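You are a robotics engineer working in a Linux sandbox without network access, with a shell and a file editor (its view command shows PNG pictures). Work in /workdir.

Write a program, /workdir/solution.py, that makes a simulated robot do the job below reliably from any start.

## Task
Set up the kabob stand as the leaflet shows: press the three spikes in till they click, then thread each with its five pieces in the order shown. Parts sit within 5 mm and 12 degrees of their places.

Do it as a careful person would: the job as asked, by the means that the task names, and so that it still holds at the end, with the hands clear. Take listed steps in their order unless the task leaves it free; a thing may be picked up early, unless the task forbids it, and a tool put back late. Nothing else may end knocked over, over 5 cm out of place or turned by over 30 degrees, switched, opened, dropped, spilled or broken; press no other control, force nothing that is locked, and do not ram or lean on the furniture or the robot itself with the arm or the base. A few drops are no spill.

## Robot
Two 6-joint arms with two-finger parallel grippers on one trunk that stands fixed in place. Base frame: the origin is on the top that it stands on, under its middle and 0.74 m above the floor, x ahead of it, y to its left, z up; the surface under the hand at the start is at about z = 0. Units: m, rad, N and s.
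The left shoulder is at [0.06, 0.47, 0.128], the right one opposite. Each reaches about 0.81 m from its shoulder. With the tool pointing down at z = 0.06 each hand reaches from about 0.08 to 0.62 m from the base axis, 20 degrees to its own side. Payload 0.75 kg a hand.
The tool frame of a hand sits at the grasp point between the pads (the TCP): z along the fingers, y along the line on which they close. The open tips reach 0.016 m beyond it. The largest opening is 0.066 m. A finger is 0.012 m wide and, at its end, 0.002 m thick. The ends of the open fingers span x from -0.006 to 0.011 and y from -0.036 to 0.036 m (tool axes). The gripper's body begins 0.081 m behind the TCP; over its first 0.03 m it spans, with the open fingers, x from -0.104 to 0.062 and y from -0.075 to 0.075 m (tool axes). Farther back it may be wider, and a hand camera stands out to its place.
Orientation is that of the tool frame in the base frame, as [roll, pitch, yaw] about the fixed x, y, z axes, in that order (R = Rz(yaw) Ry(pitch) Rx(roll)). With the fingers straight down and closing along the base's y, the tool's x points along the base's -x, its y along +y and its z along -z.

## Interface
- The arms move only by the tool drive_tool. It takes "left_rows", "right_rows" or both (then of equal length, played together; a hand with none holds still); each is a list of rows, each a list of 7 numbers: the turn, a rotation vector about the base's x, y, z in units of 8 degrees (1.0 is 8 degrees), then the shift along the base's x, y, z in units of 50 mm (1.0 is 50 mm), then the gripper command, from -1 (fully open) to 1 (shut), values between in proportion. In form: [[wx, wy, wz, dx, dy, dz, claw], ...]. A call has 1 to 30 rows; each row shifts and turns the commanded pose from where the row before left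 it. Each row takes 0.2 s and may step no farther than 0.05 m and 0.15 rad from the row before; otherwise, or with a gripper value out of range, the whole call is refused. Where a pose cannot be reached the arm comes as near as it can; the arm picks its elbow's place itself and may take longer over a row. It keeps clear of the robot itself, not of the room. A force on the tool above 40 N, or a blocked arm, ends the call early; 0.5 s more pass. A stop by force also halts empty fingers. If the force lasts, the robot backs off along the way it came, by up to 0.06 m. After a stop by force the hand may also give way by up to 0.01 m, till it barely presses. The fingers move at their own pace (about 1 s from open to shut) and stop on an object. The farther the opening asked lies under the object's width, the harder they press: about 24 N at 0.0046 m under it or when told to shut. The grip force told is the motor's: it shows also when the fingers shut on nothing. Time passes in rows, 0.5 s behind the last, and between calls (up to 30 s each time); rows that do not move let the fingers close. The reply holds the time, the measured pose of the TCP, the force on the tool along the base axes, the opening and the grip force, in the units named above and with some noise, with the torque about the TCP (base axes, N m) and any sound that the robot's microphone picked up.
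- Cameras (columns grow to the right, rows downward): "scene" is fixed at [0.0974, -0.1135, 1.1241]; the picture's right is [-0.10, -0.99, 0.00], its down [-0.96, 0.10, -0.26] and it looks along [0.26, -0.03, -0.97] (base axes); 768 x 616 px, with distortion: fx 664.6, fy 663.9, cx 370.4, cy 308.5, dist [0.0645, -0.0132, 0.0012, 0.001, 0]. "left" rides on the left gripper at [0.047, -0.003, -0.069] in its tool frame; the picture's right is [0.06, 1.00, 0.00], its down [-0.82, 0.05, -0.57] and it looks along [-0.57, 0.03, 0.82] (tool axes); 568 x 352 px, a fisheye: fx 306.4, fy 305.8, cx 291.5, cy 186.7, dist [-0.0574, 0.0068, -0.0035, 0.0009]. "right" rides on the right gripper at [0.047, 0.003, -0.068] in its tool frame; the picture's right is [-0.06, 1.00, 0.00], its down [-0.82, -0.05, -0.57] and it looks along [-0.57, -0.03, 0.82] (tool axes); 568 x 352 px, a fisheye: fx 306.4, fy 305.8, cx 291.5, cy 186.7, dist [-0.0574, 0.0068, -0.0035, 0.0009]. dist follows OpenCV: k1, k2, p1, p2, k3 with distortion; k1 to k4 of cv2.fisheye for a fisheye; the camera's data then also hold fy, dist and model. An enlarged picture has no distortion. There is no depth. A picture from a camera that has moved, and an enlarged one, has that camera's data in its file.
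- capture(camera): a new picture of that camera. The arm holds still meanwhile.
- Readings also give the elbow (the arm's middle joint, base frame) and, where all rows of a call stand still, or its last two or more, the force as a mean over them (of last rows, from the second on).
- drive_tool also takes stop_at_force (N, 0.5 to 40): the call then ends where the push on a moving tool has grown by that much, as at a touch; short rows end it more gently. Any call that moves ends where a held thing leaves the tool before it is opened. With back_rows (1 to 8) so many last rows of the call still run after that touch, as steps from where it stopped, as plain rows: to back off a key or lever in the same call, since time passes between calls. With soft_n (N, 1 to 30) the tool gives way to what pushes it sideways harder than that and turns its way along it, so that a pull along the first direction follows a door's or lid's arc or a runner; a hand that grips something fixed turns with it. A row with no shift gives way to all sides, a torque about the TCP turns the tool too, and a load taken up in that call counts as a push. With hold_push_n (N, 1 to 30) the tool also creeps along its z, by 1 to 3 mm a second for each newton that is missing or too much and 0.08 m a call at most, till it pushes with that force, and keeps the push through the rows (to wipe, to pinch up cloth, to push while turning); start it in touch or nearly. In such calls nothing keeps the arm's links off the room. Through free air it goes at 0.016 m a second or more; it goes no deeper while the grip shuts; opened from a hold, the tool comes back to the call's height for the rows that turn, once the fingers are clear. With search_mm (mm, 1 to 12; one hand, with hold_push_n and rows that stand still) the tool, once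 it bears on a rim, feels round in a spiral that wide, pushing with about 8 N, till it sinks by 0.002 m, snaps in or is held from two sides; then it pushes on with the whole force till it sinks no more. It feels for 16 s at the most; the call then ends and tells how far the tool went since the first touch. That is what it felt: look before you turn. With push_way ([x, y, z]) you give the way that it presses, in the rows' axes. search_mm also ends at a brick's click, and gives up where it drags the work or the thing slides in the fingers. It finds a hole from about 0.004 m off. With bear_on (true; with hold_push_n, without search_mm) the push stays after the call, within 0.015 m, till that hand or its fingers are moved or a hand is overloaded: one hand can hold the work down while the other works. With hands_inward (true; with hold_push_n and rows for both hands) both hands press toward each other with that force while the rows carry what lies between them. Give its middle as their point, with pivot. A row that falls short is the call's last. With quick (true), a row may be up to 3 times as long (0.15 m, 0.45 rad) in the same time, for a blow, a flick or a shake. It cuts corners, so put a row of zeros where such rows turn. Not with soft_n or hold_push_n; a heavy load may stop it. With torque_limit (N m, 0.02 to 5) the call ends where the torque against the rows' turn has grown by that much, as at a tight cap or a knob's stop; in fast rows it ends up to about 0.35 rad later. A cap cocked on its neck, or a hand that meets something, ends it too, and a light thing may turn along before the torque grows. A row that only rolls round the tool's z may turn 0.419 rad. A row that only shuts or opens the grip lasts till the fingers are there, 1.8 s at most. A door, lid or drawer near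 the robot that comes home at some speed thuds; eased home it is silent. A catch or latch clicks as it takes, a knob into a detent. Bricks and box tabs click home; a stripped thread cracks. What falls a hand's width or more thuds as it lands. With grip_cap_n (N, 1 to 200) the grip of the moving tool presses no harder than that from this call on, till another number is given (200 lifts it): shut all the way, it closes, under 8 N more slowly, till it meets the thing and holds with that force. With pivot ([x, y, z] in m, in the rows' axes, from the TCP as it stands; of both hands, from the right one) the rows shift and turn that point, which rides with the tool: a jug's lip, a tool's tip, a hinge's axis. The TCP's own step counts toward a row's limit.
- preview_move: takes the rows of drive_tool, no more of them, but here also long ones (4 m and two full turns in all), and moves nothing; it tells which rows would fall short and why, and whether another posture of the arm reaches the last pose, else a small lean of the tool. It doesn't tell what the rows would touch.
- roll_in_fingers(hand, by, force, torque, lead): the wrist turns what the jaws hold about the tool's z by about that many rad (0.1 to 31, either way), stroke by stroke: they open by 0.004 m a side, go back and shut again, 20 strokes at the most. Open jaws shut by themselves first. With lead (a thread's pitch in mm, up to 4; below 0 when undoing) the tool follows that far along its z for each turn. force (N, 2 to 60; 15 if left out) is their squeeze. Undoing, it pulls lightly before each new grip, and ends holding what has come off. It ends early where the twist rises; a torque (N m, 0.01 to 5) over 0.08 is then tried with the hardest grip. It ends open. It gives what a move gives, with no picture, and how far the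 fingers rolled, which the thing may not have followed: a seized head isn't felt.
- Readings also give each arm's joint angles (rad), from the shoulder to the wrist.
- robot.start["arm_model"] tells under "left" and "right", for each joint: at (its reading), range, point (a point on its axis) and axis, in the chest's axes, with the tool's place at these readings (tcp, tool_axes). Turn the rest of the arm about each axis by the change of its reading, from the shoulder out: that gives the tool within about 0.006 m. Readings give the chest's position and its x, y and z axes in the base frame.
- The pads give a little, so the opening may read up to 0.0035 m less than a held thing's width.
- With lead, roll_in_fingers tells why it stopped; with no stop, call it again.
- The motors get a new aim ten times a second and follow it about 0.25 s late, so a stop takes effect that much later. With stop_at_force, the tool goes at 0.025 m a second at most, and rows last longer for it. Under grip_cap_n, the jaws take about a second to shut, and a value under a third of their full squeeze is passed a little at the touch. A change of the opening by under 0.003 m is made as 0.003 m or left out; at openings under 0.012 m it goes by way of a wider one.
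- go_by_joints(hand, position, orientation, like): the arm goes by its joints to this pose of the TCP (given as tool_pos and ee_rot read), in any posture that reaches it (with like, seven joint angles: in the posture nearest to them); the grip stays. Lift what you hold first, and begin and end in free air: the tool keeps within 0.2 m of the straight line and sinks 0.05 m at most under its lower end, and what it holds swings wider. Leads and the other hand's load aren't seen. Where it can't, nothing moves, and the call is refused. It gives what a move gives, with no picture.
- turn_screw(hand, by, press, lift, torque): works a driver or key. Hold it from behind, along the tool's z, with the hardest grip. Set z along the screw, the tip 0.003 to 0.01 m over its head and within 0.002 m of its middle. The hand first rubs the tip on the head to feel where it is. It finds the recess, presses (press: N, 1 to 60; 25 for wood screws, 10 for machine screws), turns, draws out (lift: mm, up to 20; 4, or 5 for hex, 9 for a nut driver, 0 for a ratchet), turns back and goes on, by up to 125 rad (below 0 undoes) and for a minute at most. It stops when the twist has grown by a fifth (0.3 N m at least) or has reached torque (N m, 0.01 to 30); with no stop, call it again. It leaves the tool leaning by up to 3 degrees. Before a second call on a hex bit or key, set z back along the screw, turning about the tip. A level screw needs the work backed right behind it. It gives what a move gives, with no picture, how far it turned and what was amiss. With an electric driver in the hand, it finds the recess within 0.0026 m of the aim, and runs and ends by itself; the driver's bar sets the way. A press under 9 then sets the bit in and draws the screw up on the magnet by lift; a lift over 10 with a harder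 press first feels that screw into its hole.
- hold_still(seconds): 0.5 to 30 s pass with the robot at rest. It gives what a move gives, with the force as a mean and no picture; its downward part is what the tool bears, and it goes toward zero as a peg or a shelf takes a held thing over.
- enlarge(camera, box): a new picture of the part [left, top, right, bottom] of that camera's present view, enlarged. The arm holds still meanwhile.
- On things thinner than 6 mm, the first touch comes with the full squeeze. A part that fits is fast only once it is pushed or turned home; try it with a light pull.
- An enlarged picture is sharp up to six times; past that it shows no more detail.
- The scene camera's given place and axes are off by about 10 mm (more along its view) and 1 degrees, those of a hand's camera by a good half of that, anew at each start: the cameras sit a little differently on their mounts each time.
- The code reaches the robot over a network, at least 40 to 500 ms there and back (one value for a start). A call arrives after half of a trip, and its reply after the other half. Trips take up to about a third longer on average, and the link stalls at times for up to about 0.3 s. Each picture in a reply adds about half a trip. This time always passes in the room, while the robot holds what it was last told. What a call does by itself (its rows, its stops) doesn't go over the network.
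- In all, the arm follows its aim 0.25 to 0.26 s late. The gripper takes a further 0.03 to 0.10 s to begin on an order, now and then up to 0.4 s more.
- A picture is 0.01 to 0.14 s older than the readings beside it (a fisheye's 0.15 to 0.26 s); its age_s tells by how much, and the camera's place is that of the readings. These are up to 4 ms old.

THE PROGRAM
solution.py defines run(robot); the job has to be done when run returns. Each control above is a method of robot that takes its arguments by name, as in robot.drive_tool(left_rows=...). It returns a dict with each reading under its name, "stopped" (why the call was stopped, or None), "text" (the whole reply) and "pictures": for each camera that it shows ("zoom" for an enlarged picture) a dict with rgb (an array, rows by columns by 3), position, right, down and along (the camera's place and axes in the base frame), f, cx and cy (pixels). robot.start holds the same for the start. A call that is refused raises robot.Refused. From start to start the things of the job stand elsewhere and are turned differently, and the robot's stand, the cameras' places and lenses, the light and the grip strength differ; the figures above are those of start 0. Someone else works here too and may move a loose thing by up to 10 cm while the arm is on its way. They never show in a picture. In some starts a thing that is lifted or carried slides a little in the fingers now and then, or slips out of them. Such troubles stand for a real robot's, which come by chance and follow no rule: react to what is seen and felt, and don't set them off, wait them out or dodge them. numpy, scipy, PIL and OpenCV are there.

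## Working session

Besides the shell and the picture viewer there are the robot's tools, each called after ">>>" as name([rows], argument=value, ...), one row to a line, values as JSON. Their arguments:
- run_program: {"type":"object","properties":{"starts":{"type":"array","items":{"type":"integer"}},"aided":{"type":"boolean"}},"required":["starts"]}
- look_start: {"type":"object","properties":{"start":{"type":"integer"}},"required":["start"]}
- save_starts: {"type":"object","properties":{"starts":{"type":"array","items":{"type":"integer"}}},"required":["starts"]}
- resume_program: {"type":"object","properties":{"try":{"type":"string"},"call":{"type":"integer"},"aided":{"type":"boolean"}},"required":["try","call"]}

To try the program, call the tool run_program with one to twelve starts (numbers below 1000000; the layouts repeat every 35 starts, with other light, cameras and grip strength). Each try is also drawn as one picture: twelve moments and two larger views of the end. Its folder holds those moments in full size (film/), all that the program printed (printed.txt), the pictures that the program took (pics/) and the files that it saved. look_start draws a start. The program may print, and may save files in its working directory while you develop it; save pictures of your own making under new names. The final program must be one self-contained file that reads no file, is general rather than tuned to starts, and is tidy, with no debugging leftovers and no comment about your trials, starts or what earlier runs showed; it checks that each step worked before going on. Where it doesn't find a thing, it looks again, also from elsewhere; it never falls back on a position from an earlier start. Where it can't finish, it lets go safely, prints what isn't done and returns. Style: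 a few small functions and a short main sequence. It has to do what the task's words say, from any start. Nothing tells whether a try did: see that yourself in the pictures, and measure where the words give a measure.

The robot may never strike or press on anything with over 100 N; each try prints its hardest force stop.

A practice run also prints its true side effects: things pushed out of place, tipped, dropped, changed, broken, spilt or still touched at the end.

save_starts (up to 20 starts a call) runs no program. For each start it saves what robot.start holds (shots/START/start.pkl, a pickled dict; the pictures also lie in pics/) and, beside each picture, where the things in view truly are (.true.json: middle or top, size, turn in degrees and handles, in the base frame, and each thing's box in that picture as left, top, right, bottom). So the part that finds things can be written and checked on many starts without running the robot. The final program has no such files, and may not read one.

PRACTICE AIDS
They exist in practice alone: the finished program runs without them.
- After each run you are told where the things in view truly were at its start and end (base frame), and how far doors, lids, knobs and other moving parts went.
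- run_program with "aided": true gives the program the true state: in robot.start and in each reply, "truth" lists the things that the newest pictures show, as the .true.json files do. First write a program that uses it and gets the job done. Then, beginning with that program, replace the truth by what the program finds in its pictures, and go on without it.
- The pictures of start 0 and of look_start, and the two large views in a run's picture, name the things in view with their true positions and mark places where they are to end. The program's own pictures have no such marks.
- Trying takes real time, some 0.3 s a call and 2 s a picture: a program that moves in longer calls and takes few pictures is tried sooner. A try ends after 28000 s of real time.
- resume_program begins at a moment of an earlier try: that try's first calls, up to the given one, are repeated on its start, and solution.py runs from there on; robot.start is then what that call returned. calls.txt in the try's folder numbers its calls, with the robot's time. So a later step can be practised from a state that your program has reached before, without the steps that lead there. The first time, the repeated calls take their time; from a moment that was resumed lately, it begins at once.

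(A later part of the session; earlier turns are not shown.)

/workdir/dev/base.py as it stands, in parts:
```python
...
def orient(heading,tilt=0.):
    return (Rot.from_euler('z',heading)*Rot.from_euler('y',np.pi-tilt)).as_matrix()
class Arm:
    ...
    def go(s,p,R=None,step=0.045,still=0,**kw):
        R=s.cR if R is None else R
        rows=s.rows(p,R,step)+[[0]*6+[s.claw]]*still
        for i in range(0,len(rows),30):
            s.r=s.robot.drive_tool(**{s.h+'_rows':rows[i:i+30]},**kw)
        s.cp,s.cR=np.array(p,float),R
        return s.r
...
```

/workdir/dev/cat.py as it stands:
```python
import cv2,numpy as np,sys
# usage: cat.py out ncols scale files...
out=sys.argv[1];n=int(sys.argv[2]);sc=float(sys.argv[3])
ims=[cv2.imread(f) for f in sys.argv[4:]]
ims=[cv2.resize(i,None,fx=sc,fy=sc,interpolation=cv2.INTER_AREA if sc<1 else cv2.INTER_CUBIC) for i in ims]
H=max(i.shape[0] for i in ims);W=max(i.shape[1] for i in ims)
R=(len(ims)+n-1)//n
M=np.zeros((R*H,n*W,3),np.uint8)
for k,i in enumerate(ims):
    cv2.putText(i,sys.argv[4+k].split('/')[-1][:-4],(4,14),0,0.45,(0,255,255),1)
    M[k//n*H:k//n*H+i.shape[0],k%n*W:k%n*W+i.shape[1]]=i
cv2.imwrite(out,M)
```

View /workdir/dev/a.png

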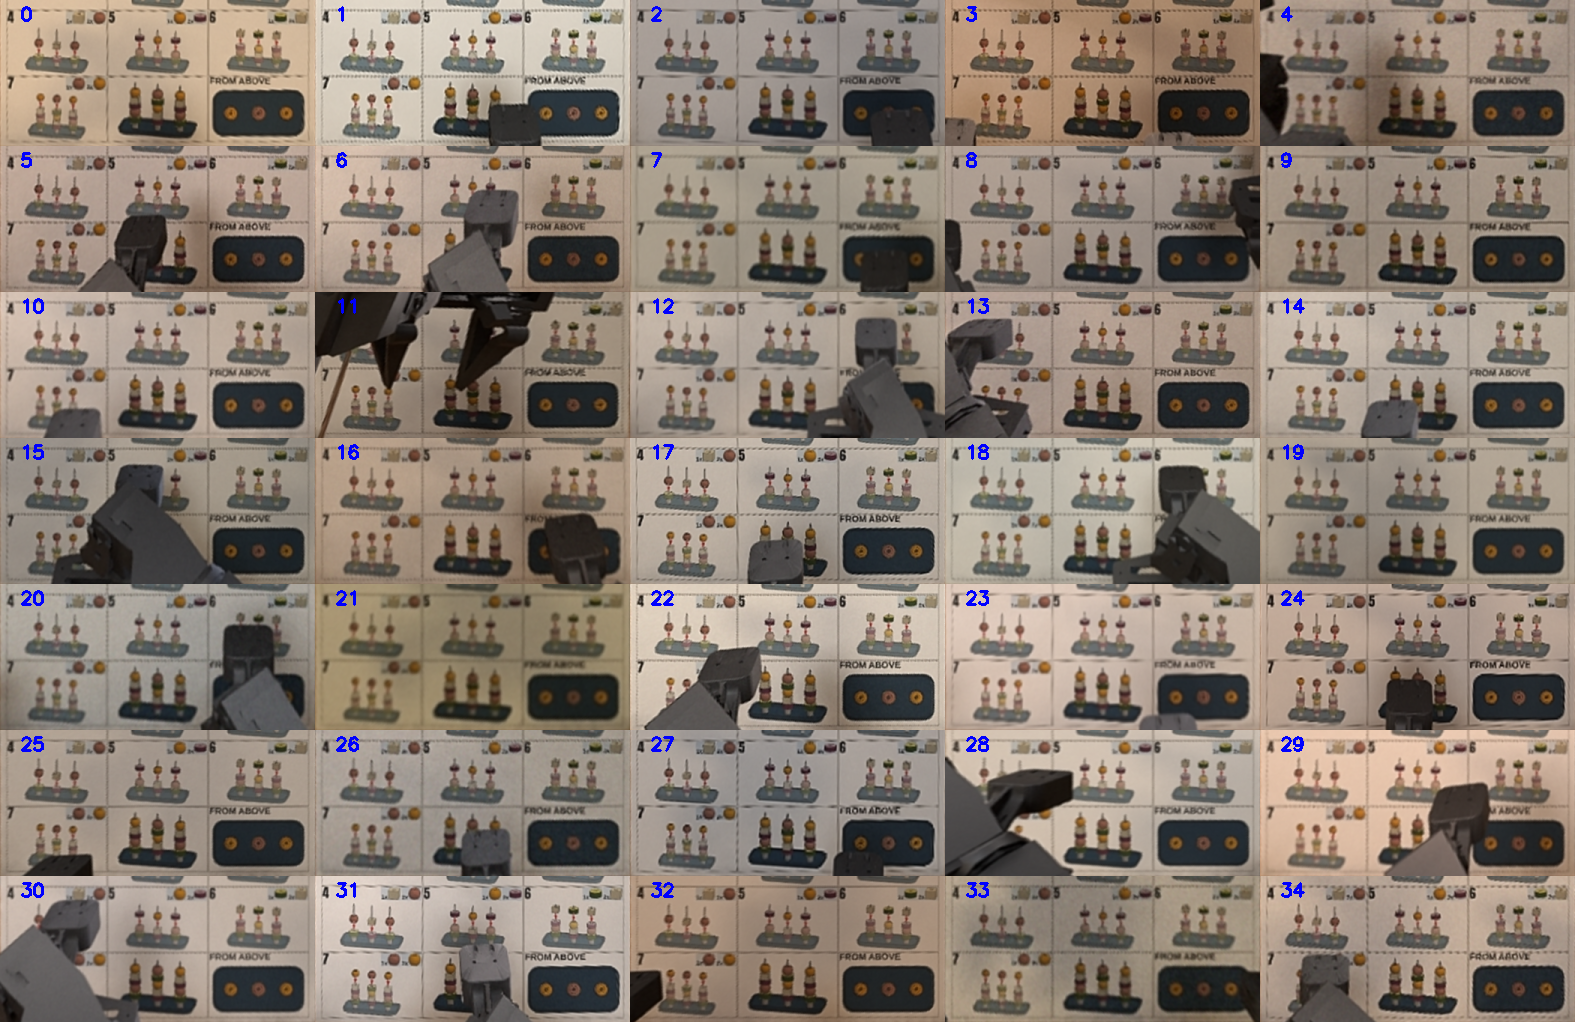

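>>> run_program(starts=[0])

```text
start 0: the program ran to its end; ended at 64 s after 72 calls; force stops 0; side effects: none; picture: runs/005_start0/film.png
truly, at the start (base frame, m): iron drip pan middle [0.347, -0.149, 0.013], turned -97.0 degrees; zucchini wheel middle [0.488, -0.413, 0.014], turned -97.0 degrees; beef meatball middle [0.32, 0.169, 0.028], turned -10.0 degrees; red onion wheel middle [0.525, -0.223, 0.009], turned 171.0 degrees; paneer cube middle [0.345, 0.253, 0.025], turned 145.0 degrees; yellow tomato middle [0.159, -0.189, 0.015], turned 128.0 degrees; red onion wheel middle [0.39, -0.485, 0.013], turned -88.0 degrees; paneer cube middle [0.4, 0.292, 0.013], turned 75.0 degrees; yellow tomato middle [0.583, -0.567, 0.015], turned 136.0 degrees; zucchini wheel middle [0.506, -0.328, 0.01], turned -60.0 degrees; beef meatball middle [0.42, 0.145, 0.028], turned -88.0 degrees; zucchini wheel middle [0.175, -0.271, 0.01], turned 61.0 degrees; beef meatball middle [0.48, 0.013, 0.018], turned -67.0 degrees; red onion wheel middle [0.14, -0.35, 0.009], turned -71.0 degrees; paneer cube middle [0.354, 0.043, 0.025], turned 138.0 degrees; yellow tomato middle [0.489, -0.532, 0.019], turned 109.0 degrees
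truly, at the end (base frame, m): iron drip pan middle [0.347, -0.149, 0.013], turned -97.0 degrees; zucchini wheel middle [0.488, -0.413, 0.014], turned -97.0 degrees; beef meatball middle [0.32, 0.169, 0.028], turned -10.0 degrees; red onion wheel middle [0.525, -0.223, 0.009], turned 171.0 degrees; paneer cube middle [0.345, 0.253, 0.025], turned 145.0 degrees; yellow tomato middle [0.159, -0.189, 0.015], turned 128.0 degrees; red onion wheel middle [0.39, -0.485, 0.013], turned -88.0 degrees; paneer cube middle [0.4, 0.292, 0.013], turned 75.0 degrees; yellow tomato middle [0.583, -0.567, 0.015], turned 136.0 degrees; zucchini wheel middle [0.506, -0.328, 0.01], turned -60.0 degrees; beef meatball middle [0.42, 0.145, 0.028], turned -88.0 degrees; zucchini wheel middle [0.175, -0.271, 0.01], turned 61.0 degrees; beef meatball middle [0.48, 0.013, 0.018], turned -67.0 degrees; red onion wheel middle [0.14, -0.35, 0.009], turned -71.0 degrees; paneer cube middle [0.354, 0.043, 0.025], turned 138.0 degrees; yellow tomato middle [0.489, -0.532, 0.019], turned 109.0 degrees
 -0.5 -5.8] [-0.3   1.11 -0.08] F [0.5, 0.1, -2.2] w 0.0659 0.1 None
+z t 51.3 cmd [ 0.298 -0.252  0.253] err [-0.5 -0.7 -5. ] [-0.37  1.21 -0.08] F [-0.5, -0.3, -2.3] w 0.0659 0.0 None
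+z t 52.1 cmd [ 0.298 -0.252  0.254] err [-0.5 -0.7 -5.8] [-0.3   1.11 -0.08] F [-0.8, -0.6, -2.4] w 0.0659 0.1 None
-z t 53.2 cmd [ 0.298 -0.252  0.244] err [ 0.8  0.5 -1.2] [-0.08  0.78 -0.08] F [1.8, 2.7, 1.8] w 0.0659 0.1 None
-z t 54.4 cmd [ 0.298 -0.252  0.234] err [ 1.   0.7 -1.4] [-0.08  0.78 -0.08] F [2.6, 2.6, 1.7] w 0.0659 0.1 None
-z t 55.6 cmd [ 0.298 -0.252  0.224] err [ 1.   0.6 -0.7] [-0.01  0.69 -0.08] F [2.4, 2.2, 1.3] w 0.0659 0.1 None
-z t 56.8 cmd [ 0.298 -0.252  0.214] err [0.6 0.1 1. ] [-0.08  0.78 -0.08] F [2.6, 1.6, 2.3] w 0.0659 0.2 None
-z t 58.0 cmd [ 0.298 -0.252  0.204] err [-0.3 -0.6  0.6] [-0.08  0.78 -0.08] F [2.7, 2.1, 2.3] w 0.0659 0.0 None
-z t 59.2 cmd [ 0.298 -0.252  0.194] err [-0.1 -0.5  1.7] [ 0.18  0.61 -0.08] F [0.3, 1.0, 0.2] w 0.0659 0.0 None
-z t 60.4 cmd [ 0.298 -0.252  0.184] err [-0.2 -1.   3.8] [ 0.34  0.37 -0.08] F [0.8, 1.6, 0.8] w 0.0659 0.0 None
-z t 61.6 cmd [ 0.298 -0.252  0.174] err [ 0.  -1.3  4.8] [0.6  0.2  0.03] F [-0.4, -0.1, 1.8] w 0.0659 0.1 None
t: 64.2
left_tool_pos: [0.2877, 0.5821, 0.3061]
left_ee_rot: [-3.129, -0.005, 3.139]
left_wrist_force: [-0.3, -0.2, -0.2]
left_mean force: [-0.12, -0.05, -0.16]
left_wrist_torque: [0.02, -0.02, -0.01]
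left_width: 0.0659
left_grip_force: 0.0
left_joint angles: [-0.464, -0.311, 0.0, 1.632, 0.009, 1.829, -0.466]
left_elbow: [0.0289, 0.454, 0.4319]
right_tool_pos: [0.2977, -0.2535, 0.178]
right_ee_rot: [3.132, 0.001, -2.541]
right_wrist_force: [0.5, -0.1, 1.7]
right_mean force: [0.12, 0.05, 1.79]
right_wrist_torque: [-0.06, 0.1, -0.01]
right_width: 0.0659
right_grip_force: 0.0
right_joint angles: [0.733, -0.11, 0.0, 1.866, 0.009, 1.384, 0.131]
right_elbow: [0.0789, -0.4531, 0.4329]
chest position: [0.0001, -0.0001, 0.1282]
chest axes: [[1.0, 0.0, 0.0], [0.0, 1.0, 0.0], [0.0, 0.0, 1.0]]
{'stopped': None, 'text': 'right hand would fall short: row 1 (row 1: the arm is stretched; short by 0.049 m and 0.0 rad; no clear posture reaches the last pose from here; it does with the tool turned by [0.297, -0.436, 0.0] rad about the base axes)', 'right hand would fall short': 'row 1 (row 1: the arm is stretched; short by 0.049 m and 0.0 rad; no clear posture reaches the last pose from here; it does with the tool turned by [0.297, -0.436, 0.0] rad about the base axes)', 'pictures': {}}
```

```bash
cd /workdir; head -62 runs/005_start0/printed.txt | cut -c1-110
```

```text
 t 4.0 cmd [0.29 0.58 0.3 ] err [-3.9  1.2  4.9] [-1.33  0.06  0.13] F [-1.9, -0.2, -2.5] w 0.0659 0.0 None
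big t 5.6 cmd [ 0.3  -0.25  0.25] err [ 2.2  0.1 -1.2] [-0.21  0.97 -0.08] F [2.6, 2.8, 1.9] w 0.0659 0.1 None
zero t 6.4 cmd [ 0.3  -0.25  0.25] err [ 2.   0.1 -1.3] [-0.11  1.03 -0.08] F [2.9, 2.7, 2.3] w 0.0659 0.1 Non
zero t 7.2 cmd [ 0.3  -0.25  0.25] err [ 2.   0.  -1.3] [-0.11  1.03 -0.08] F [2.1, 2.7, 1.5] w 0.0659 0.1 Non
zero t 7.9 cmd [ 0.3  -0.25  0.25] err [ 1.9  0.  -1.3] [-0.11  1.03 -0.08] F [2.3, 2.8, 2.3] w 0.0659 0.1 Non
+x t 8.7 cmd [ 0.301 -0.25   0.25 ] err [ 0.9 -0.1 -1.3] [-0.11  1.03 -0.08] F [2.8, 2.2, 1.4] w 0.0659 0.0 No
+x t 9.5 cmd [ 0.302 -0.25   0.25 ] err [ 0.5 -0.8 -1.2] [-0.11  1.03 -0.08] F [1.0, 1.4, -1.8] w 0.0659 0.0 N
+x t 10.3 cmd [ 0.303 -0.25   0.25 ] err [-0.3 -1.  -1.1] [-0.11  1.03  0.03] F [-0.4, 0.6, -1.6] w 0.0659 0.1
+x t 11.1 cmd [ 0.304 -0.25   0.25 ] err [-1.1 -1.1 -1. ] [-0.11  1.03  0.03] F [-1.1, -0.5, -0.7] w 0.0659 0.
+x t 11.9 cmd [ 0.305 -0.25   0.25 ] err [-1.8 -0.8 -0.8] [0.02 0.85 0.03] F [-1.2, -0.7, -0.4] w 0.0659 0.1 N
+x t 12.7 cmd [ 0.306 -0.25   0.25 ] err [-2.3 -0.8 -0.9] [0.08 0.75 0.03] F [-0.9, -1.3, -0.4] w 0.0659 0.1 N
+x t 13.5 cmd [ 0.307 -0.25   0.25 ] err [-2.3 -0.6 -0.1] [0.27 0.67 0.03] F [-2.2, -2.4, -2.2] w 0.0659 0.1 N
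+x t 14.2 cmd [ 0.308 -0.25   0.25 ] err [-1.3 -1.2 -0.5] [0.27 0.67 0.03] F [-2.0, -2.0, -2.7] w 0.0659 0.2 N
-x t 15.0 cmd [ 0.307 -0.25   0.25 ] err [-0.3 -1.1 -0.4] [0.27 0.67 0.03] F [-2.5, -1.2, -1.0] w 0.0659 0.1 N
-x t 15.8 cmd [ 0.306 -0.25   0.25 ] err [ 0.8 -1.1 -0.3] [0.27 0.67 0.03] F [-0.5, -0.1, -0.6] w 0.0659 0.0 N
-x t 16.6 cmd [ 0.305 -0.25   0.25 ] err [ 1.7 -1.1 -0.3] [0.18 0.61 0.03] F [2.3, 1.9, 2.0] w 0.0659 0.1 None
-x t 17.4 cmd [ 0.304 -0.25   0.25 ] err [ 1.  -0.1 -1.1] [0.05 0.8  0.03] F [2.9, 2.1, 2.2] w 0.0659 0.1 None
-x t 18.2 cmd [ 0.303 -0.25   0.25 ] err [ 1.4  0.5 -1.1] [0.05 0.8  0.03] F [2.2, 2.3, 2.2] w 0.0659 0.1 None
-x t 19.0 cmd [ 0.302 -0.25   0.25 ] err [ 2.3  0.4 -1.2] [0.05 0.8  0.03] F [2.5, 1.5, 0.9] w 0.0659 0.1 None
-x t 19.8 cmd [ 0.301 -0.25   0.25 ] err [ 1.7  1.4 -1.9] [-0.05  0.94  0.03] F [3.0, 2.5, 0.7] w 0.0659 0.1 N
-x t 20.5 cmd [ 0.3  -0.25  0.25] err [ 2.3  1.3 -2.4] [-0.11  1.03  0.03] F [3.1, 3.6, 2.4] w 0.0659 0.0 None
-x t 21.3 cmd [ 0.299 -0.25   0.25 ] err [ 2.1  1.2 -2.2] [-0.05  0.94  0.03] F [3.4, 2.4, 1.5] w 0.0659 0.0 N
-x t 22.1 cmd [ 0.298 -0.25   0.25 ] err [ 1.8  1.3 -2.6] [-0.11  1.03  0.03] F [4.0, 3.1, 1.1] w 0.0659 0.1 N
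+y t 22.9 cmd [ 0.298 -0.249  0.25 ] err [ 1.2  0.7 -2.6] [-0.11  1.03  0.03] F [3.5, 1.2, 0.5] w 0.0659 0.0 N
+y t 23.7 cmd [ 0.298 -0.248  0.25 ] err [ 0.8  0.2 -2.6] [-0.16  1.    0.03] F [0.4, 1.4, -0.3] w 0.0659 0.1 
+y t 24.5 cmd [ 0.298 -0.247  0.25 ] err [ 0.2 -0.5 -2.5] [-0.16  1.    0.03] F [0.9, 1.2, -0.9] w 0.0659 0.1 
+y t 25.3 cmd [ 0.298 -0.246  0.25 ] err [-0.1 -1.1 -2.4] [-0.16  1.    0.03] F [-0.9, -0.8, -1.6] w 0.0659 0.
+y t 26.1 cmd [ 0.298 -0.245  0.25 ] err [-0.1 -1.5 -2.3] [-0.09  0.91  0.03] F [-1.3, -1.0, -1.6] w 0.0659 0.
+y t 26.8 cmd [ 0.298 -0.244  0.25 ] err [-0.5 -1.4 -1.2] [0.02 0.85 0.03] F [-1.4, -2.2, -2.7] w 0.0659 0.0 N
+y t 27.6 cmd [ 0.298 -0.243  0.25 ] err [-0.8 -1.9 -1.1] [0.05 0.8  0.03] F [-1.0, -1.1, -0.4] w 0.0659 0.0 N
+y t 28.4 cmd [ 0.298 -0.242  0.25 ] err [-0.7 -2.4 -0.3] [0.11 0.7  0.03] F [-1.8, -1.6, -2.3] w 0.0659 0.0 N
-y t 29.2 cmd [ 0.298 -0.243  0.25 ] err [-0.6 -1.4 -0.2] [0.11 0.7  0.03] F [-1.0, -0.7, -1.8] w 0.0659 0.0 N
-y t 30.0 cmd [ 0.298 -0.244  0.25 ] err [-0.6 -0.3 -0.1] [0.11 0.7  0.03] F [-0.1, -1.2, -0.4] w 0.0659 0.1 N
-y t 30.8 cmd [ 0.298 -0.245  0.25 ] err [-0.3  0.3 -0.1] [0.11 0.7  0.03] F [-0.4, 0.5, 0.5] w 0.0659 0.1 Non
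-y t 31.6 cmd [ 0.298 -0.246  0.25 ] err [-0.1  0.9 -0.2] [0.11 0.7  0.03] F [1.8, 1.8, 2.2] w 0.0659 0.0 None
-y t 32.4 cmd [ 0.298 -0.247  0.25 ] err [ 0.1  1.5 -0.2] [0.11 0.7  0.03] F [1.2, 1.8, -0.2] w 0.0659 0.1 Non
-y t 33.2 cmd [ 0.298 -0.248  0.25 ] err [ 0.9  1.5 -0.1] [ 0.08  0.75 -0.08] F [0.1, 0.0, -0.4] w 0.0659 0.1 
-y t 34.0 cmd [ 0.298 -0.249  0.25 ] err [ 1.2  2.1 -0.1] [ 0.08  0.75 -0.08] F [2.8, 2.4, 0.9] w 0.0659 0.1 N
-y t 34.7 cmd [ 0.298 -0.25   0.25 ] err [ 1.1  1.5 -1.6] [-0.14  0.88 -0.08] F [2.8, 2.4, 1.9] w 0.0659 0.2 N
-y t 35.5 cmd [ 0.298 -0.251  0.25 ] err [ 1.4  2.  -1.7] [-0.14  0.88 -0.08] F [2.6, 1.8, 2.1] w 0.0659 0.0 N
-y t 36.3 cmd [ 0.298 -0.252  0.25 ] err [ 1.   1.3 -2.7] [-0.24  1.02  0.03] F [2.4, 2.5, 1.1] w 0.0659 0.2 N
-z t 37.1 cmd [ 0.298 -0.252  0.249] err [ 1.   0.8 -3.3] [-0.24  1.02 -0.08] F [2.7, 3.7, 1.3] w 0.0659 0.1 N
-z t 37.9 cmd [ 0.298 -0.252  0.248] err [ 1.2  0.9 -2.3] [-0.21  0.97 -0.08] F [2.7, 2.1, 1.9] w 0.0659 0.0 N
-z t 38.7 cmd [ 0.298 -0.252  0.247] err [ 1.3  1.1 -1.9] [-0.09  0.91 -0.08] F [2.8, 3.0, 1.7] w 0.0659 0.1 N
-z t 39.5 cmd [ 0.298 -0.252  0.246] err [ 1.3  1.1 -1. ] [-0.09  0.91 -0.08] F [2.4, 2.3, 2.9] w 0.0659 0.1 N
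-z t 40.2 cmd [ 0.298 -0.252  0.245] err [ 1.   1.1 -2.1] [-0.16  1.   -0.08] F [2.6, 2.4, 1.7] w 0.0659 0.0 N
-z t 41.0 cmd [ 0.298 -0.252  0.244] err [ 1.1  1.1 -2. ] [-0.16  1.   -0.08] F [3.1, 2.7, 2.9] w 0.0659 0.0 N
-z t 41.8 cmd [ 0.298 -0.252  0.243] err [ 1.3  0.9 -2.1] [-0.16  1.   -0.08] F [4.3, 2.0, 1.9] w 0.0659 0.0 N
-z t 42.6 cmd [ 0.298 -0.252  0.242] err [ 0.9  0.8 -2.3] [-0.16  1.   -0.08] F [3.6, 2.3, 2.1] w 0.0659 0.2 N
+z t 43.4 cmd [ 0.298 -0.252  0.243] err [ 0.9  0.8 -3.3] [-0.16  1.   -0.08] F [1.5, 1.8, -0.2] w 0.0659 0.0 
+z t 44.2 cmd [ 0.298 -0.252  0.244] err [ 0.3  0.4 -3.9] [-0.3   1.11 -0.08] F [0.0, 0.6, -1.5] w 0.0659 0.1 
+z t 45.0 cmd [ 0.298 -0.252  0.245] err [ 0.3  0.3 -4.8] [-0.3   1.11 -0.08] F [1.8, 0.5, -1.6] w 0.0659 0.1 
+z t 45.7 cmd [ 0.298 -0.252  0.246] err [ 0.2  0.  -5.2] [-0.37  1.21 -0.08] F [0.2, 0.0, -2.4] w 0.0659 0.1 
+z t 46.5 cmd [ 0.298 -0.252  0.247] err [ 0.1  0.1 -4.8] [-0.3   1.11 -0.08] F [-0.1, -0.9, -2.5] w 0.0659 0.
+z t 47.3 cmd [ 0.298 -0.252  0.248] err [ 0.1 -0.1 -3.7] [-0.3   1.11 -0.08] F [0.1, 0.2, -2.5] w 0.0659 0.0 
+z t 48.1 cmd [ 0.298 -0.252  0.249] err [ 0.2 -0.1 -4.5] [-0.3   1.11 -0.08] F [-0.6, 0.7, -2.0] w 0.0659 0.1
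+z t 48.9 cmd [ 0.298 -0.252  0.25 ] err [ 0.1 -0.4 -4.9] [-0.3   1.11 -0.08] F [-0.2, 0.7, -3.6] w 0.0659 0.1
+z t 49.7 cmd [ 0.298 -0.252  0.251] err [-0.2 -0.6 -5. ] [-0.37  1.21 -0.08] F [0.0, -0.1, -1.7] w 0.0659 0.0
+z t 50.5 cmd [ 0.298 -0.252  0.252] err [-0.2 -0.5 -5.8] [-0.3   1.11 -0.08] F [0.5, 0.1, -2.2] w 0.0659 0.1 
+z t 51.3 cmd [ 0.298 -0.252  0.253] err [-0.5 -0.7 -5. ] [-0.37  1.21 -0.08] F [-0.5, -0.3, -2.3] w 0.0659 0.
+z t 52.1 cmd [ 0.298 -0.252  0.254] err [-0.5 -0.7 -5.8] [-0.3   1.11 -0.08] F [-0.8, -0.6, -2.4] w 0.0659 0.
-z t 53.2 cmd [ 0.298 -0.252  0.244] err [ 0.8  0.5 -1.2] [-0.08  0.78 -0.08] F [1.8, 2.7, 1.8] w 0.0659 0.1 N
```

```bash
cd /workdir; cat dev/base.py > solution.py; cat >> solution.py <<'E'
def run(robot):
    L,R=Arm(robot,'left'),Arm(robot,'right')
    log=[]
    def snap(a,tag=''):
        r=robot.capture(camera=a.h)
        log.append(dict(h=a.h,tag=tag,r=a.r,cap=r))
    for a in (L,R): a.go([a.cp[0],a.cp[1],.3])
    L.go([.29,.62,.3]);R.go([.29,-.62,.3])
    log.append(dict(h='scene',cap=robot.capture(camera='scene'),start=robot.start))
    pan=[t for t in robot.start['truth'] if t['name']=='iron drip pan'][0]['centre']
    rng=np.random.default_rng(0)
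    for a,sg in ((R,-1),(L,1)):
        for k in range(22):
            p=np.array([rng.uniform(.2,.36),sg*rng.uniform(.08,.4),rng.uniform(.23,.3) if sg>0 else rng.uniform(.1,.28)])
            head=np.arctan2(p[1]-sg*.47,p[0]-.06)
            a.go(p,orient(head+rng.uniform(-.7,.7),rng.uniform(-.4,.4)),still=1);snap(a)
        a.go([.29,sg*.62,.3],orient(0))
    R.go([.3,-.2,.25],orient(0),still=1)
    L.go([.3,.17,.27],orient(-np.pi/2,1.0),still=1);snap(L,'side')
    r=robot.enlarge(camera='left',box=[0,0,568,352]);print(r['text'],{k:v for k,v in r['pictures']['zoom'].items() if k!='rgb'},r['pictures']['zoom']['rgb'].shape)
    r=robot.enlarge(camera='left',box=[142,88,426,264]);print(r['text'],{k:v for k,v in r['pictures']['zoom'].items() if k!='rgb'},r['pictures']['zoom']['rgb'].shape)
    log.append(dict(h='z',cap=r,r=L.r))
    R.go([.3,-.2,.25],orient(np.pi/2),still=1)
    r=robot.enlarge(camera='left',box=[142,88,426,264]);log.append(dict(h='z',cap=r,r=R.r))
    r=robot.enlarge(camera='left',box=[0,0,200,150]);print(r['text'],{k:v for k,v in r['pictures']['zoom'].items() if k!='rgb'},r['pictures']['zoom']['rgb'].shape)
    pickle.dump(log,open('log.pkl','wb'))
E
```

```text
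(no output)
```

>>> run_program(starts=[0,2,10], aided=true)

```text
start 0: the program ran to its end; ended at 117 s after 103 calls; force stops 0; side effects: none; picture: runs/006_start0/film.png
truly, at the start (base frame, m): iron drip pan middle [0.347, -0.149, 0.013], turned -97.0 degrees; zucchini wheel middle [0.488, -0.413, 0.014], turned -97.0 degrees; beef meatball middle [0.32, 0.169, 0.028], turned -10.0 degrees; red onion wheel middle [0.525, -0.223, 0.009], turned 171.0 degrees; paneer cube middle [0.345, 0.253, 0.025], turned 145.0 degrees; yellow tomato middle [0.159, -0.189, 0.015], turned 128.0 degrees; red onion wheel middle [0.39, -0.485, 0.013], turned -88.0 degrees; paneer cube middle [0.4, 0.292, 0.013], turned 75.0 degrees; yellow tomato middle [0.583, -0.567, 0.015], turned 136.0 degrees; zucchini wheel middle [0.506, -0.328, 0.01], turned -60.0 degrees; beef meatball middle [0.42, 0.145, 0.028], turned -88.0 degrees; zucchini wheel middle [0.175, -0.271, 0.01], turned 61.0 degrees; beef meatball middle [0.48, 0.013, 0.018], turned -67.0 degrees; red onion wheel middle [0.14, -0.35, 0.009], turned -71.0 degrees; paneer cube middle [0.354, 0.043, 0.025], turned 138.0 degrees; yellow tomato middle [0.489, -0.532, 0.019], turned 109.0 degrees
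truly, at the end (base frame, m): iron drip pan middle [0.347, -0.149, 0.013], turned -97.0 degrees; zucchini wheel middle [0.488, -0.413, 0.014], turned -97.0 degrees; beef meatball middle [0.32, 0.169, 0.028], turned -10.0 degrees; red onion wheel middle [0.525, -0.223, 0.009], turned 171.0 degrees; paneer cube middle [0.345, 0.253, 0.025], turned 145.0 degrees; yellow tomato middle [0.159, -0.189, 0.015], turned 128.0 degrees; red onion wheel middle [0.39, -0.485, 0.013], turned -88.0 degrees; paneer cube middle [0.4, 0.292, 0.013], turned 75.0 degrees; yellow tomato middle [0.583, -0.567, 0.015], turned 136.0 degrees; zucchini wheel middle [0.506, -0.328, 0.01], turned -60.0 degrees; beef meatball middle [0.42, 0.145, 0.028], turned -88.0 degrees; zucchini wheel middle [0.175, -0.271, 0.01], turned 61.0 degrees; beef meatball middle [0.48, 0.013, 0.018], turned -67.0 degrees; red onion wheel middle [0.14, -0.35, 0.009], turned -71.0 degrees; paneer cube middle [0.354, 0.043, 0.025], turned 138.0 degrees; yellow tomato middle [0.489, -0.532, 0.019], turned 109.0 degrees
0.43 times; it has an f, cx and cy of its own {'position': array([0.2955, 0.2531, 0.2671]), 'right': array([ 0.997 ,  0.0175, -0.0749]), 'down': array([0.0741, 0.0358, 0.9967]), 'along': array([ 0.0201, -0.9992,  0.0344]), 'f': 132.4, 'cx': 283.8, 'cy': 283.8, 'age_s': 0.211} (568, 568, 3)
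1.74 times; it has an f, cx and cy of its own {'position': array([0.2956, 0.2529, 0.267 ]), 'right': array([ 0.9971,  0.0173, -0.0743]), 'down': array([0.0736, 0.0378, 0.9965]), 'along': array([ 0.0201, -0.9991,  0.0364]), 'f': 533.3, 'cx': 301.9, 'cy': 307.0, 'age_s': 0.197} (568, 568, 3)
0.92 times; it has an f, cx and cy of its own {'position': array([0.2959, 0.2527, 0.2674]), 'right': array([ 0.9973,  0.016 , -0.0715]), 'down': array([0.0708, 0.04  , 0.9967]), 'along': array([ 0.0189, -0.9991,  0.0387]), 'f': 281.3, 'cx': 603.0, 'cy': 603.0, 'age_s': 0.202} (568, 568, 3)

start 2: the program ran to its end; ended at 143 s after 103 calls; force stops 0; side effects: none; picture: runs/006_start2/film.png
truly, at the start (base frame, m): iron drip pan middle [0.39, -0.142, 0.013], turned -88.0 degrees; zucchini wheel middle [0.484, -0.355, 0.014], turned -101.0 degrees; beef meatball middle [0.274, 0.049, 0.016], turned -145.0 degrees; red onion wheel middle [0.501, -0.135, 0.009], turned 165.0 degrees; paneer cube middle [0.262, 0.264, 0.025], turned 178.0 degrees; yellow tomato middle [0.264, -0.37, 0.019], turned -168.0 degrees; red onion wheel middle [0.382, -0.421, 0.013], turned -92.0 degrees; paneer cube middle [0.324, 0.234, 0.025], turned -149.0 degrees; yellow tomato middle [0.331, -0.55, 0.015], turned 14.0 degrees; zucchini wheel middle [0.504, -0.431, 0.014], turned 45.0 degrees; beef meatball middle [0.408, 0.203, 0.028], turned -88.0 degrees; zucchini wheel middle [0.69, -0.446, 0.01], turned -76.0 degrees; beef meatball middle [0.261, -0.132, 0.016], turned 101.0 degrees; red onion wheel middle [0.316, -0.486, 0.013], turned -21.0 degrees; paneer cube middle [0.364, 0.291, 0.025], turned 30.0 degrees; yellow tomato middle [0.57, -0.56, 0.015], turned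 -157.0 degrees
truly, at the end (base frame, m): iron drip pan middle [0.39, -0.142, 0.013], turned -88.0 degrees; zucchini wheel middle [0.484, -0.355, 0.014], turned -101.0 degrees; beef meatball middle [0.274, 0.049, 0.016], turned -145.0 degrees; red onion wheel middle [0.501, -0.135, 0.009], turned 165.0 degrees; paneer cube middle [0.262, 0.264, 0.025], turned 178.0 degrees; yellow tomato middle [0.264, -0.37, 0.019], turned -168.0 degrees; red onion wheel middle [0.382, -0.421, 0.013], turned -92.0 degrees; paneer cube middle [0.324, 0.234, 0.025], turned -149.0 degrees; yellow tomato middle [0.331, -0.55, 0.015], turned 14.0 degrees; zucchini wheel middle [0.504, -0.431, 0.014], turned 45.0 degrees; beef meatball middle [0.408, 0.203, 0.028], turned -88.0 degrees; zucchini wheel middle [0.69, -0.446, 0.01], turned -76.0 degrees; beef meatball middle [0.261, -0.132, 0.016], turned 101.0 degrees; red onion wheel middle [0.316, -0.486, 0.013], turned -21.0 degrees; paneer cube middle [0.364, 0.291, 0.025], turned 30.0 degrees; yellow tomato middle [0.57, -0.56, 0.015], turned -157.0 degrees
0.43 times; it has an f, cx and cy of its own {'position': array([0.2961, 0.2569, 0.2669]), 'right': array([ 0.9971,  0.0171, -0.0739]), 'down': array([0.0734, 0.0316, 0.9968]), 'along': array([ 0.0194, -0.9993,  0.0303]), 'f': 132.4, 'cx': 283.8, 'cy': 283.8, 'age_s': 0.235} (568, 568, 3)
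1.74 times; it has an f, cx and cy of its own {'position': array([0.2962, 0.2568, 0.267 ]), 'right': array([ 0.9971,  0.0172, -0.0737]), 'down': array([0.0731, 0.0318, 0.9968]), 'along': array([ 0.0195, -0.9993,  0.0305]), 'f': 533.3, 'cx': 301.9, 'cy': 307.0, 'age_s': 0.227} (568, 568, 3)
0.92 times; it has an f, cx and cy of its own {'position': array([0.2966, 0.2564, 0.2674]), 'right': array([ 0.9972,  0.0177, -0.072 ]), 'down': array([0.0714, 0.0328, 0.997 ]), 'along': array([ 0.02  , -0.9993,  0.0315]), 'f': 281.3, 'cx': 603.0, 'cy': 603.0, 'age_s': 0.226} (568, 568, 3)

start 10: the program ran to its end; ended at 115 s after 103 calls; force stops 0; side effects: none; picture: runs/006_start10/film.png
truly, at the start (base frame, m): iron drip pan middle [0.402, -0.189, 0.013], turned -96.0 degrees; zucchini wheel middle [0.477, -0.398, 0.014], turned -97.0 degrees; beef meatball middle [0.293, 0.202, 0.028], turned 113.0 degrees; red onion wheel middle [0.191, -0.618, 0.009], turned 29.0 degrees; paneer cube middle [0.581, 0.247, 0.013], turned -73.0 degrees; yellow tomato middle [0.201, -0.122, 0.015], turned 134.0 degrees; red onion wheel middle [0.378, -0.469, 0.013], turned -88.0 degrees; paneer cube middle [0.272, 0.283, 0.013], turned 172.0 degrees; yellow tomato middle [0.208, -0.304, 0.015], turned -110.0 degrees; zucchini wheel middle [0.209, -0.228, 0.01], turned -130.0 degrees; beef meatball middle [0.42, 0.145, 0.028], turned -88.0 degrees; zucchini wheel middle [0.592, -0.492, 0.01], turned -129.0 degrees; beef meatball middle [0.28, 0.002, 0.016], turned 105.0 degrees; red onion wheel middle [0.461, -0.541, 0.013], turned -87.0 degrees; paneer cube middle [0.442, 0.003, 0.013], turned -164.0 degrees; yellow tomato middle [0.322, -0.383, 0.019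], turned 106.0 degrees
truly, at the end (base frame, m): iron drip pan middle [0.402, -0.189, 0.013], turned -96.0 degrees; zucchini wheel middle [0.477, -0.398, 0.014], turned -97.0 degrees; beef meatball middle [0.293, 0.202, 0.028], turned 113.0 degrees; red onion wheel middle [0.191, -0.618, 0.009], turned 29.0 degrees; paneer cube middle [0.581, 0.247, 0.013], turned -73.0 degrees; yellow tomato middle [0.201, -0.122, 0.015], turned 134.0 degrees; red onion wheel middle [0.378, -0.469, 0.013], turned -88.0 degrees; paneer cube middle [0.272, 0.283, 0.013], turned 172.0 degrees; yellow tomato middle [0.208, -0.304, 0.015], turned -110.0 degrees; zucchini wheel middle [0.209, -0.228, 0.01], turned -130.0 degrees; beef meatball middle [0.42, 0.145, 0.028], turned -88.0 degrees; zucchini wheel middle [0.592, -0.492, 0.01], turned -129.0 degrees; beef meatball middle [0.28, 0.002, 0.016], turned 105.0 degrees; red onion wheel middle [0.461, -0.541, 0.013], turned -87.0 degrees; paneer cube middle [0.442, 0.003, 0.013], turned -164.0 degrees; yellow tomato middle [0.29, -0.428, 0.019], turned 106.0 degrees
0.43 times; it has an f, cx and cy of its own {'position': array([0.2963, 0.256 , 0.2676]), 'right': array([ 0.9971,  0.0168, -0.074 ]), 'down': array([0.0733, 0.0356, 0.9967]), 'along': array([ 0.0193, -0.9992,  0.0343]), 'f': 132.4, 'cx': 283.8, 'cy': 283.8, 'age_s': 0.209} (568, 568, 3)
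1.74 times; it has an f, cx and cy of its own {'position': array([0.2963, 0.256 , 0.2676]), 'right': array([ 0.9971,  0.0168, -0.074 ]), 'down': array([0.0733, 0.0356, 0.9967]), 'along': array([ 0.0193, -0.9992,  0.0343]), 'f': 533.3, 'cx': 301.9, 'cy': 307.0, 'age_s': 0.208} (568, 568, 3)
0.92 times; it has an f, cx and cy of its own {'position': array([0.2966, 0.256 , 0.268 ]), 'right': array([ 0.9972,  0.0165, -0.0726]), 'down': array([0.072 , 0.0364, 0.9968]), 'along': array([ 0.0191, -0.9992,  0.0351]), 'f': 281.3, 'cx': 603.0, 'cy': 603.0, 'age_s': 0.224} (568, 568, 3)
```

```bash
cd /workdir; ls runs; ls runs/006*; cat runs/006*/printed.txt
```

```text
002_start1
004_start0
005_start0
006_start0
006_start10
006_start2
runs/006_start0:
calls.txt
film
film.png
log.pkl
pics
printed.txt
solution.py

runs/006_start10:
calls.txt
film
film.png
log.pkl
pics
printed.txt
solution.py

runs/006_start2:
calls.txt
film
film.png
log.pkl
pics
printed.txt
solution.py
0.43 times; it has an f, cx and cy of its own {'position': array([0.2955, 0.2531, 0.2671]), 'right': array([ 0.997 ,  0.0175, -0.0749]), 'down': array([0.0741, 0.0358, 0.9967]), 'along': array([ 0.0201, -0.9992,  0.0344]), 'f': 132.4, 'cx': 283.8, 'cy': 283.8, 'age_s': 0.211} (568, 568, 3)
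1.74 times; it has an f, cx and cy of its own {'position': array([0.2956, 0.2529, 0.267 ]), 'right': array([ 0.9971,  0.0173, -0.0743]), 'down': array([0.0736, 0.0378, 0.9965]), 'along': array([ 0.0201, -0.9991,  0.0364]), 'f': 533.3, 'cx': 301.9, 'cy': 307.0, 'age_s': 0.197} (568, 568, 3)
0.92 times; it has an f, cx and cy of its own {'position': array([0.2959, 0.2527, 0.2674]), 'right': array([ 0.9973,  0.016 , -0.0715]), 'down': array([0.0708, 0.04  , 0.9967]), 'along': array([ 0.0189, -0.9991,  0.0387]), 'f': 281.3, 'cx': 603.0, 'cy': 603.0, 'age_s': 0.202} (568, 568, 3)
0.43 times; it has an f, cx and cy of its own {'position': array([0.2963, 0.256 , 0.2676]), 'right': array([ 0.9971,  0.0168, -0.074 ]), 'down': array([0.0733, 0.0356, 0.9967]), 'along': array([ 0.0193, -0.9992,  0.0343]), 'f': 132.4, 'cx': 283.8, 'cy': 283.8, 'age_s': 0.209} (568, 568, 3)
1.74 times; it has an f, cx and cy of its own {'position': array([0.2963, 0.256 , 0.2676]), 'right': array([ 0.9971,  0.0168, -0.074 ]), 'down': array([0.0733, 0.0356, 0.9967]), 'along': array([ 0.0193, -0.9992,  0.0343]), 'f': 533.3, 'cx': 301.9, 'cy': 307.0, 'age_s': 0.208} (568, 568, 3)
0.92 times; it has an f, cx and cy of its own {'position': array([0.2966, 0.256 , 0.268 ]), 'right': array([ 0.9972,  0.0165, -0.0726]), 'down': array([0.072 , 0.0364, 0.9968]), 'along': array([ 0.0191, -0.9992,  0.0351]), 'f': 281.3, 'cx': 603.0, 'cy': 603.0, 'age_s': 0.224} (568, 568, 3)
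0.43 times; it has an f, cx and cy of its own {'position': array([0.2961, 0.2569, 0.2669]), 'right': array([ 0.9971,  0.0171, -0.0739]), 'down': array([0.0734, 0.0316, 0.9968]), 'along': array([ 0.0194, -0.9993,  0.0303]), 'f': 132.4, 'cx': 283.8, 'cy': 283.8, 'age_s': 0.235} (568, 568, 3)
1.74 times; it has an f, cx and cy of its own {'position': array([0.2962, 0.2568, 0.267 ]), 'right': array([ 0.9971,  0.0172, -0.0737]), 'down': array([0.0731, 0.0318, 0.9968]), 'along': array([ 0.0195, -0.9993,  0.0305]), 'f': 533.3, 'cx': 301.9, 'cy': 307.0, 'age_s': 0.227} (568, 568, 3)
0.92 times; it has an f, cx and cy of its own {'position': array([0.2966, 0.2564, 0.2674]), 'right': array([ 0.9972,  0.0177, -0.072 ]), 'down': array([0.0714, 0.0328, 0.997 ]), 'along': array([ 0.02  , -0.9993,  0.0315]), 'f': 281.3, 'cx': 603.0, 'cy': 603.0, 'age_s': 0.226} (568, 568, 3)
```

```bash
cd /workdir; P=runs/006_start0/pics; ls $P | tail -12; python3 dev/cat.py dev/a.png 3 0.9 $P/100_zoom.png $P/102_zoom.png $P/098_left.png $P/007_right.png $P/009_right.png $P/055_left.png
```

```text
111_left.json
111_left.png
116_left.json
116_left.png
117_zoom.json
117_zoom.png
118_zoom.json
118_zoom.png
120_zoom.json
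120_zoom.png
121_zoom.json
121_zoom.png[ WARN:0@0.014] global loadsave.cpp:275 findDecoder imread_('runs/006_start0/pics/100_zoom.png'): can't open/read file: check file path/integrity
[ WARN:0@0.014] global loadsave.cpp:275 findDecoder imread_('runs/006_start0/pics/102_zoom.png'): can't open/read file: check file path/integrity
[ WARN:0@0.014] global loadsave.cpp:275 findDecoder imread_('runs/006_start0/pics/098_left.png'): can't open/read file: check file path/integrity
[ WARN:0@0.014] global loadsave.cpp:275 findDecoder imread_('runs/006_start0/pics/007_right.png'): can't open/read file: check file path/integrity
[ WARN:0@0.014] global loadsave.cpp:275 findDecoder imread_('runs/006_start0/pics/009_right.png'): can't open/read file: check file path/integrity
[ WARN:0@0.014] global loadsave.cpp:275 findDecoder imread_('runs/006_start0/pics/055_left.png'): can't open/read file: check file path/integrity
Traceback (most recent call last):
  File "/workdir/dev/cat.py", line 5, in <module>
    ims=[cv2.resize(i,None,fx=sc,fy=sc,interpolation=cv2.INTER_AREA if sc<1 else cv2.INTER_CUBIC) for i in ims]
         ~~~~~~~~~~^^^^^^^^^^^^^^^^^^^^^^^^^^^^^^^^^^^^^^^^^^^^^^^^^^^^^^^^^^^^^^^^^^^^^^^^^^^^^^
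cv2.error: OpenCV(4.12.0) /io/opencv/modules/imgproc/src/resize.cpp:4208: error: (-215:Assertion failed) !ssize.empty() in function 'resize'
```

View /workdir/dev/a.png

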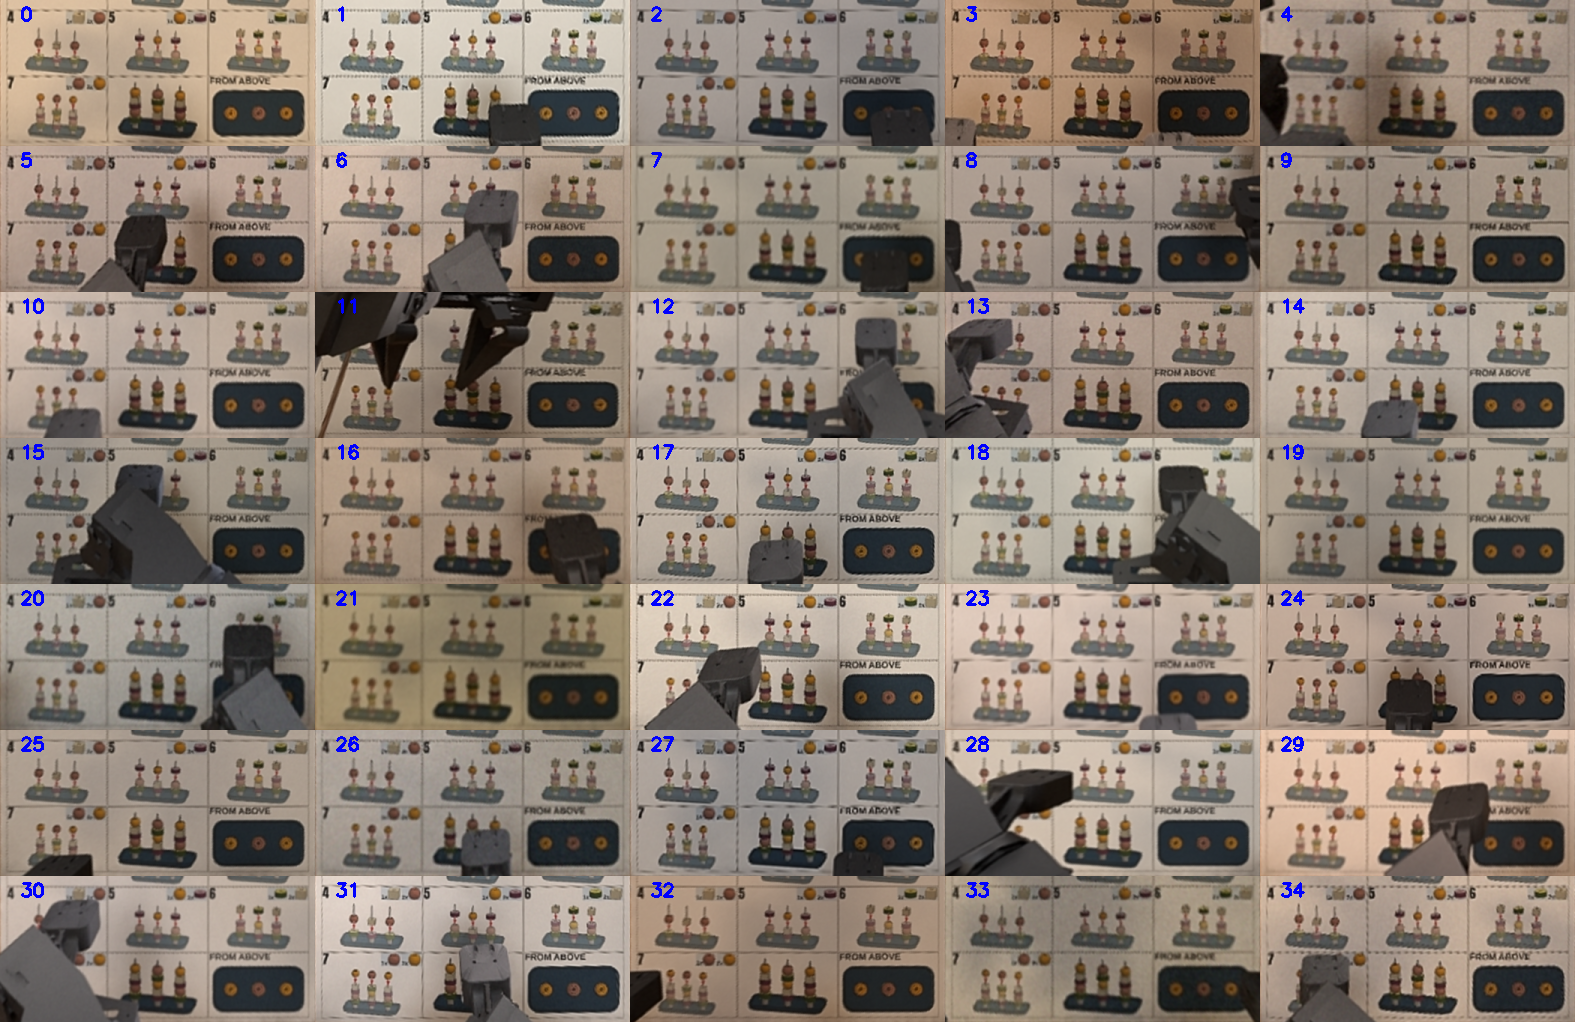

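```bash
cd /workdir; P=runs/006_start0/pics; python3 dev/cat.py dev/a.png 3 0.9 $P/118_zoom.png $P/120_zoom.png $P/117_zoom.png $(ls $P/*right.png | sed -n '3,4p') $P/111_left.png
```

```text
(no output)
```

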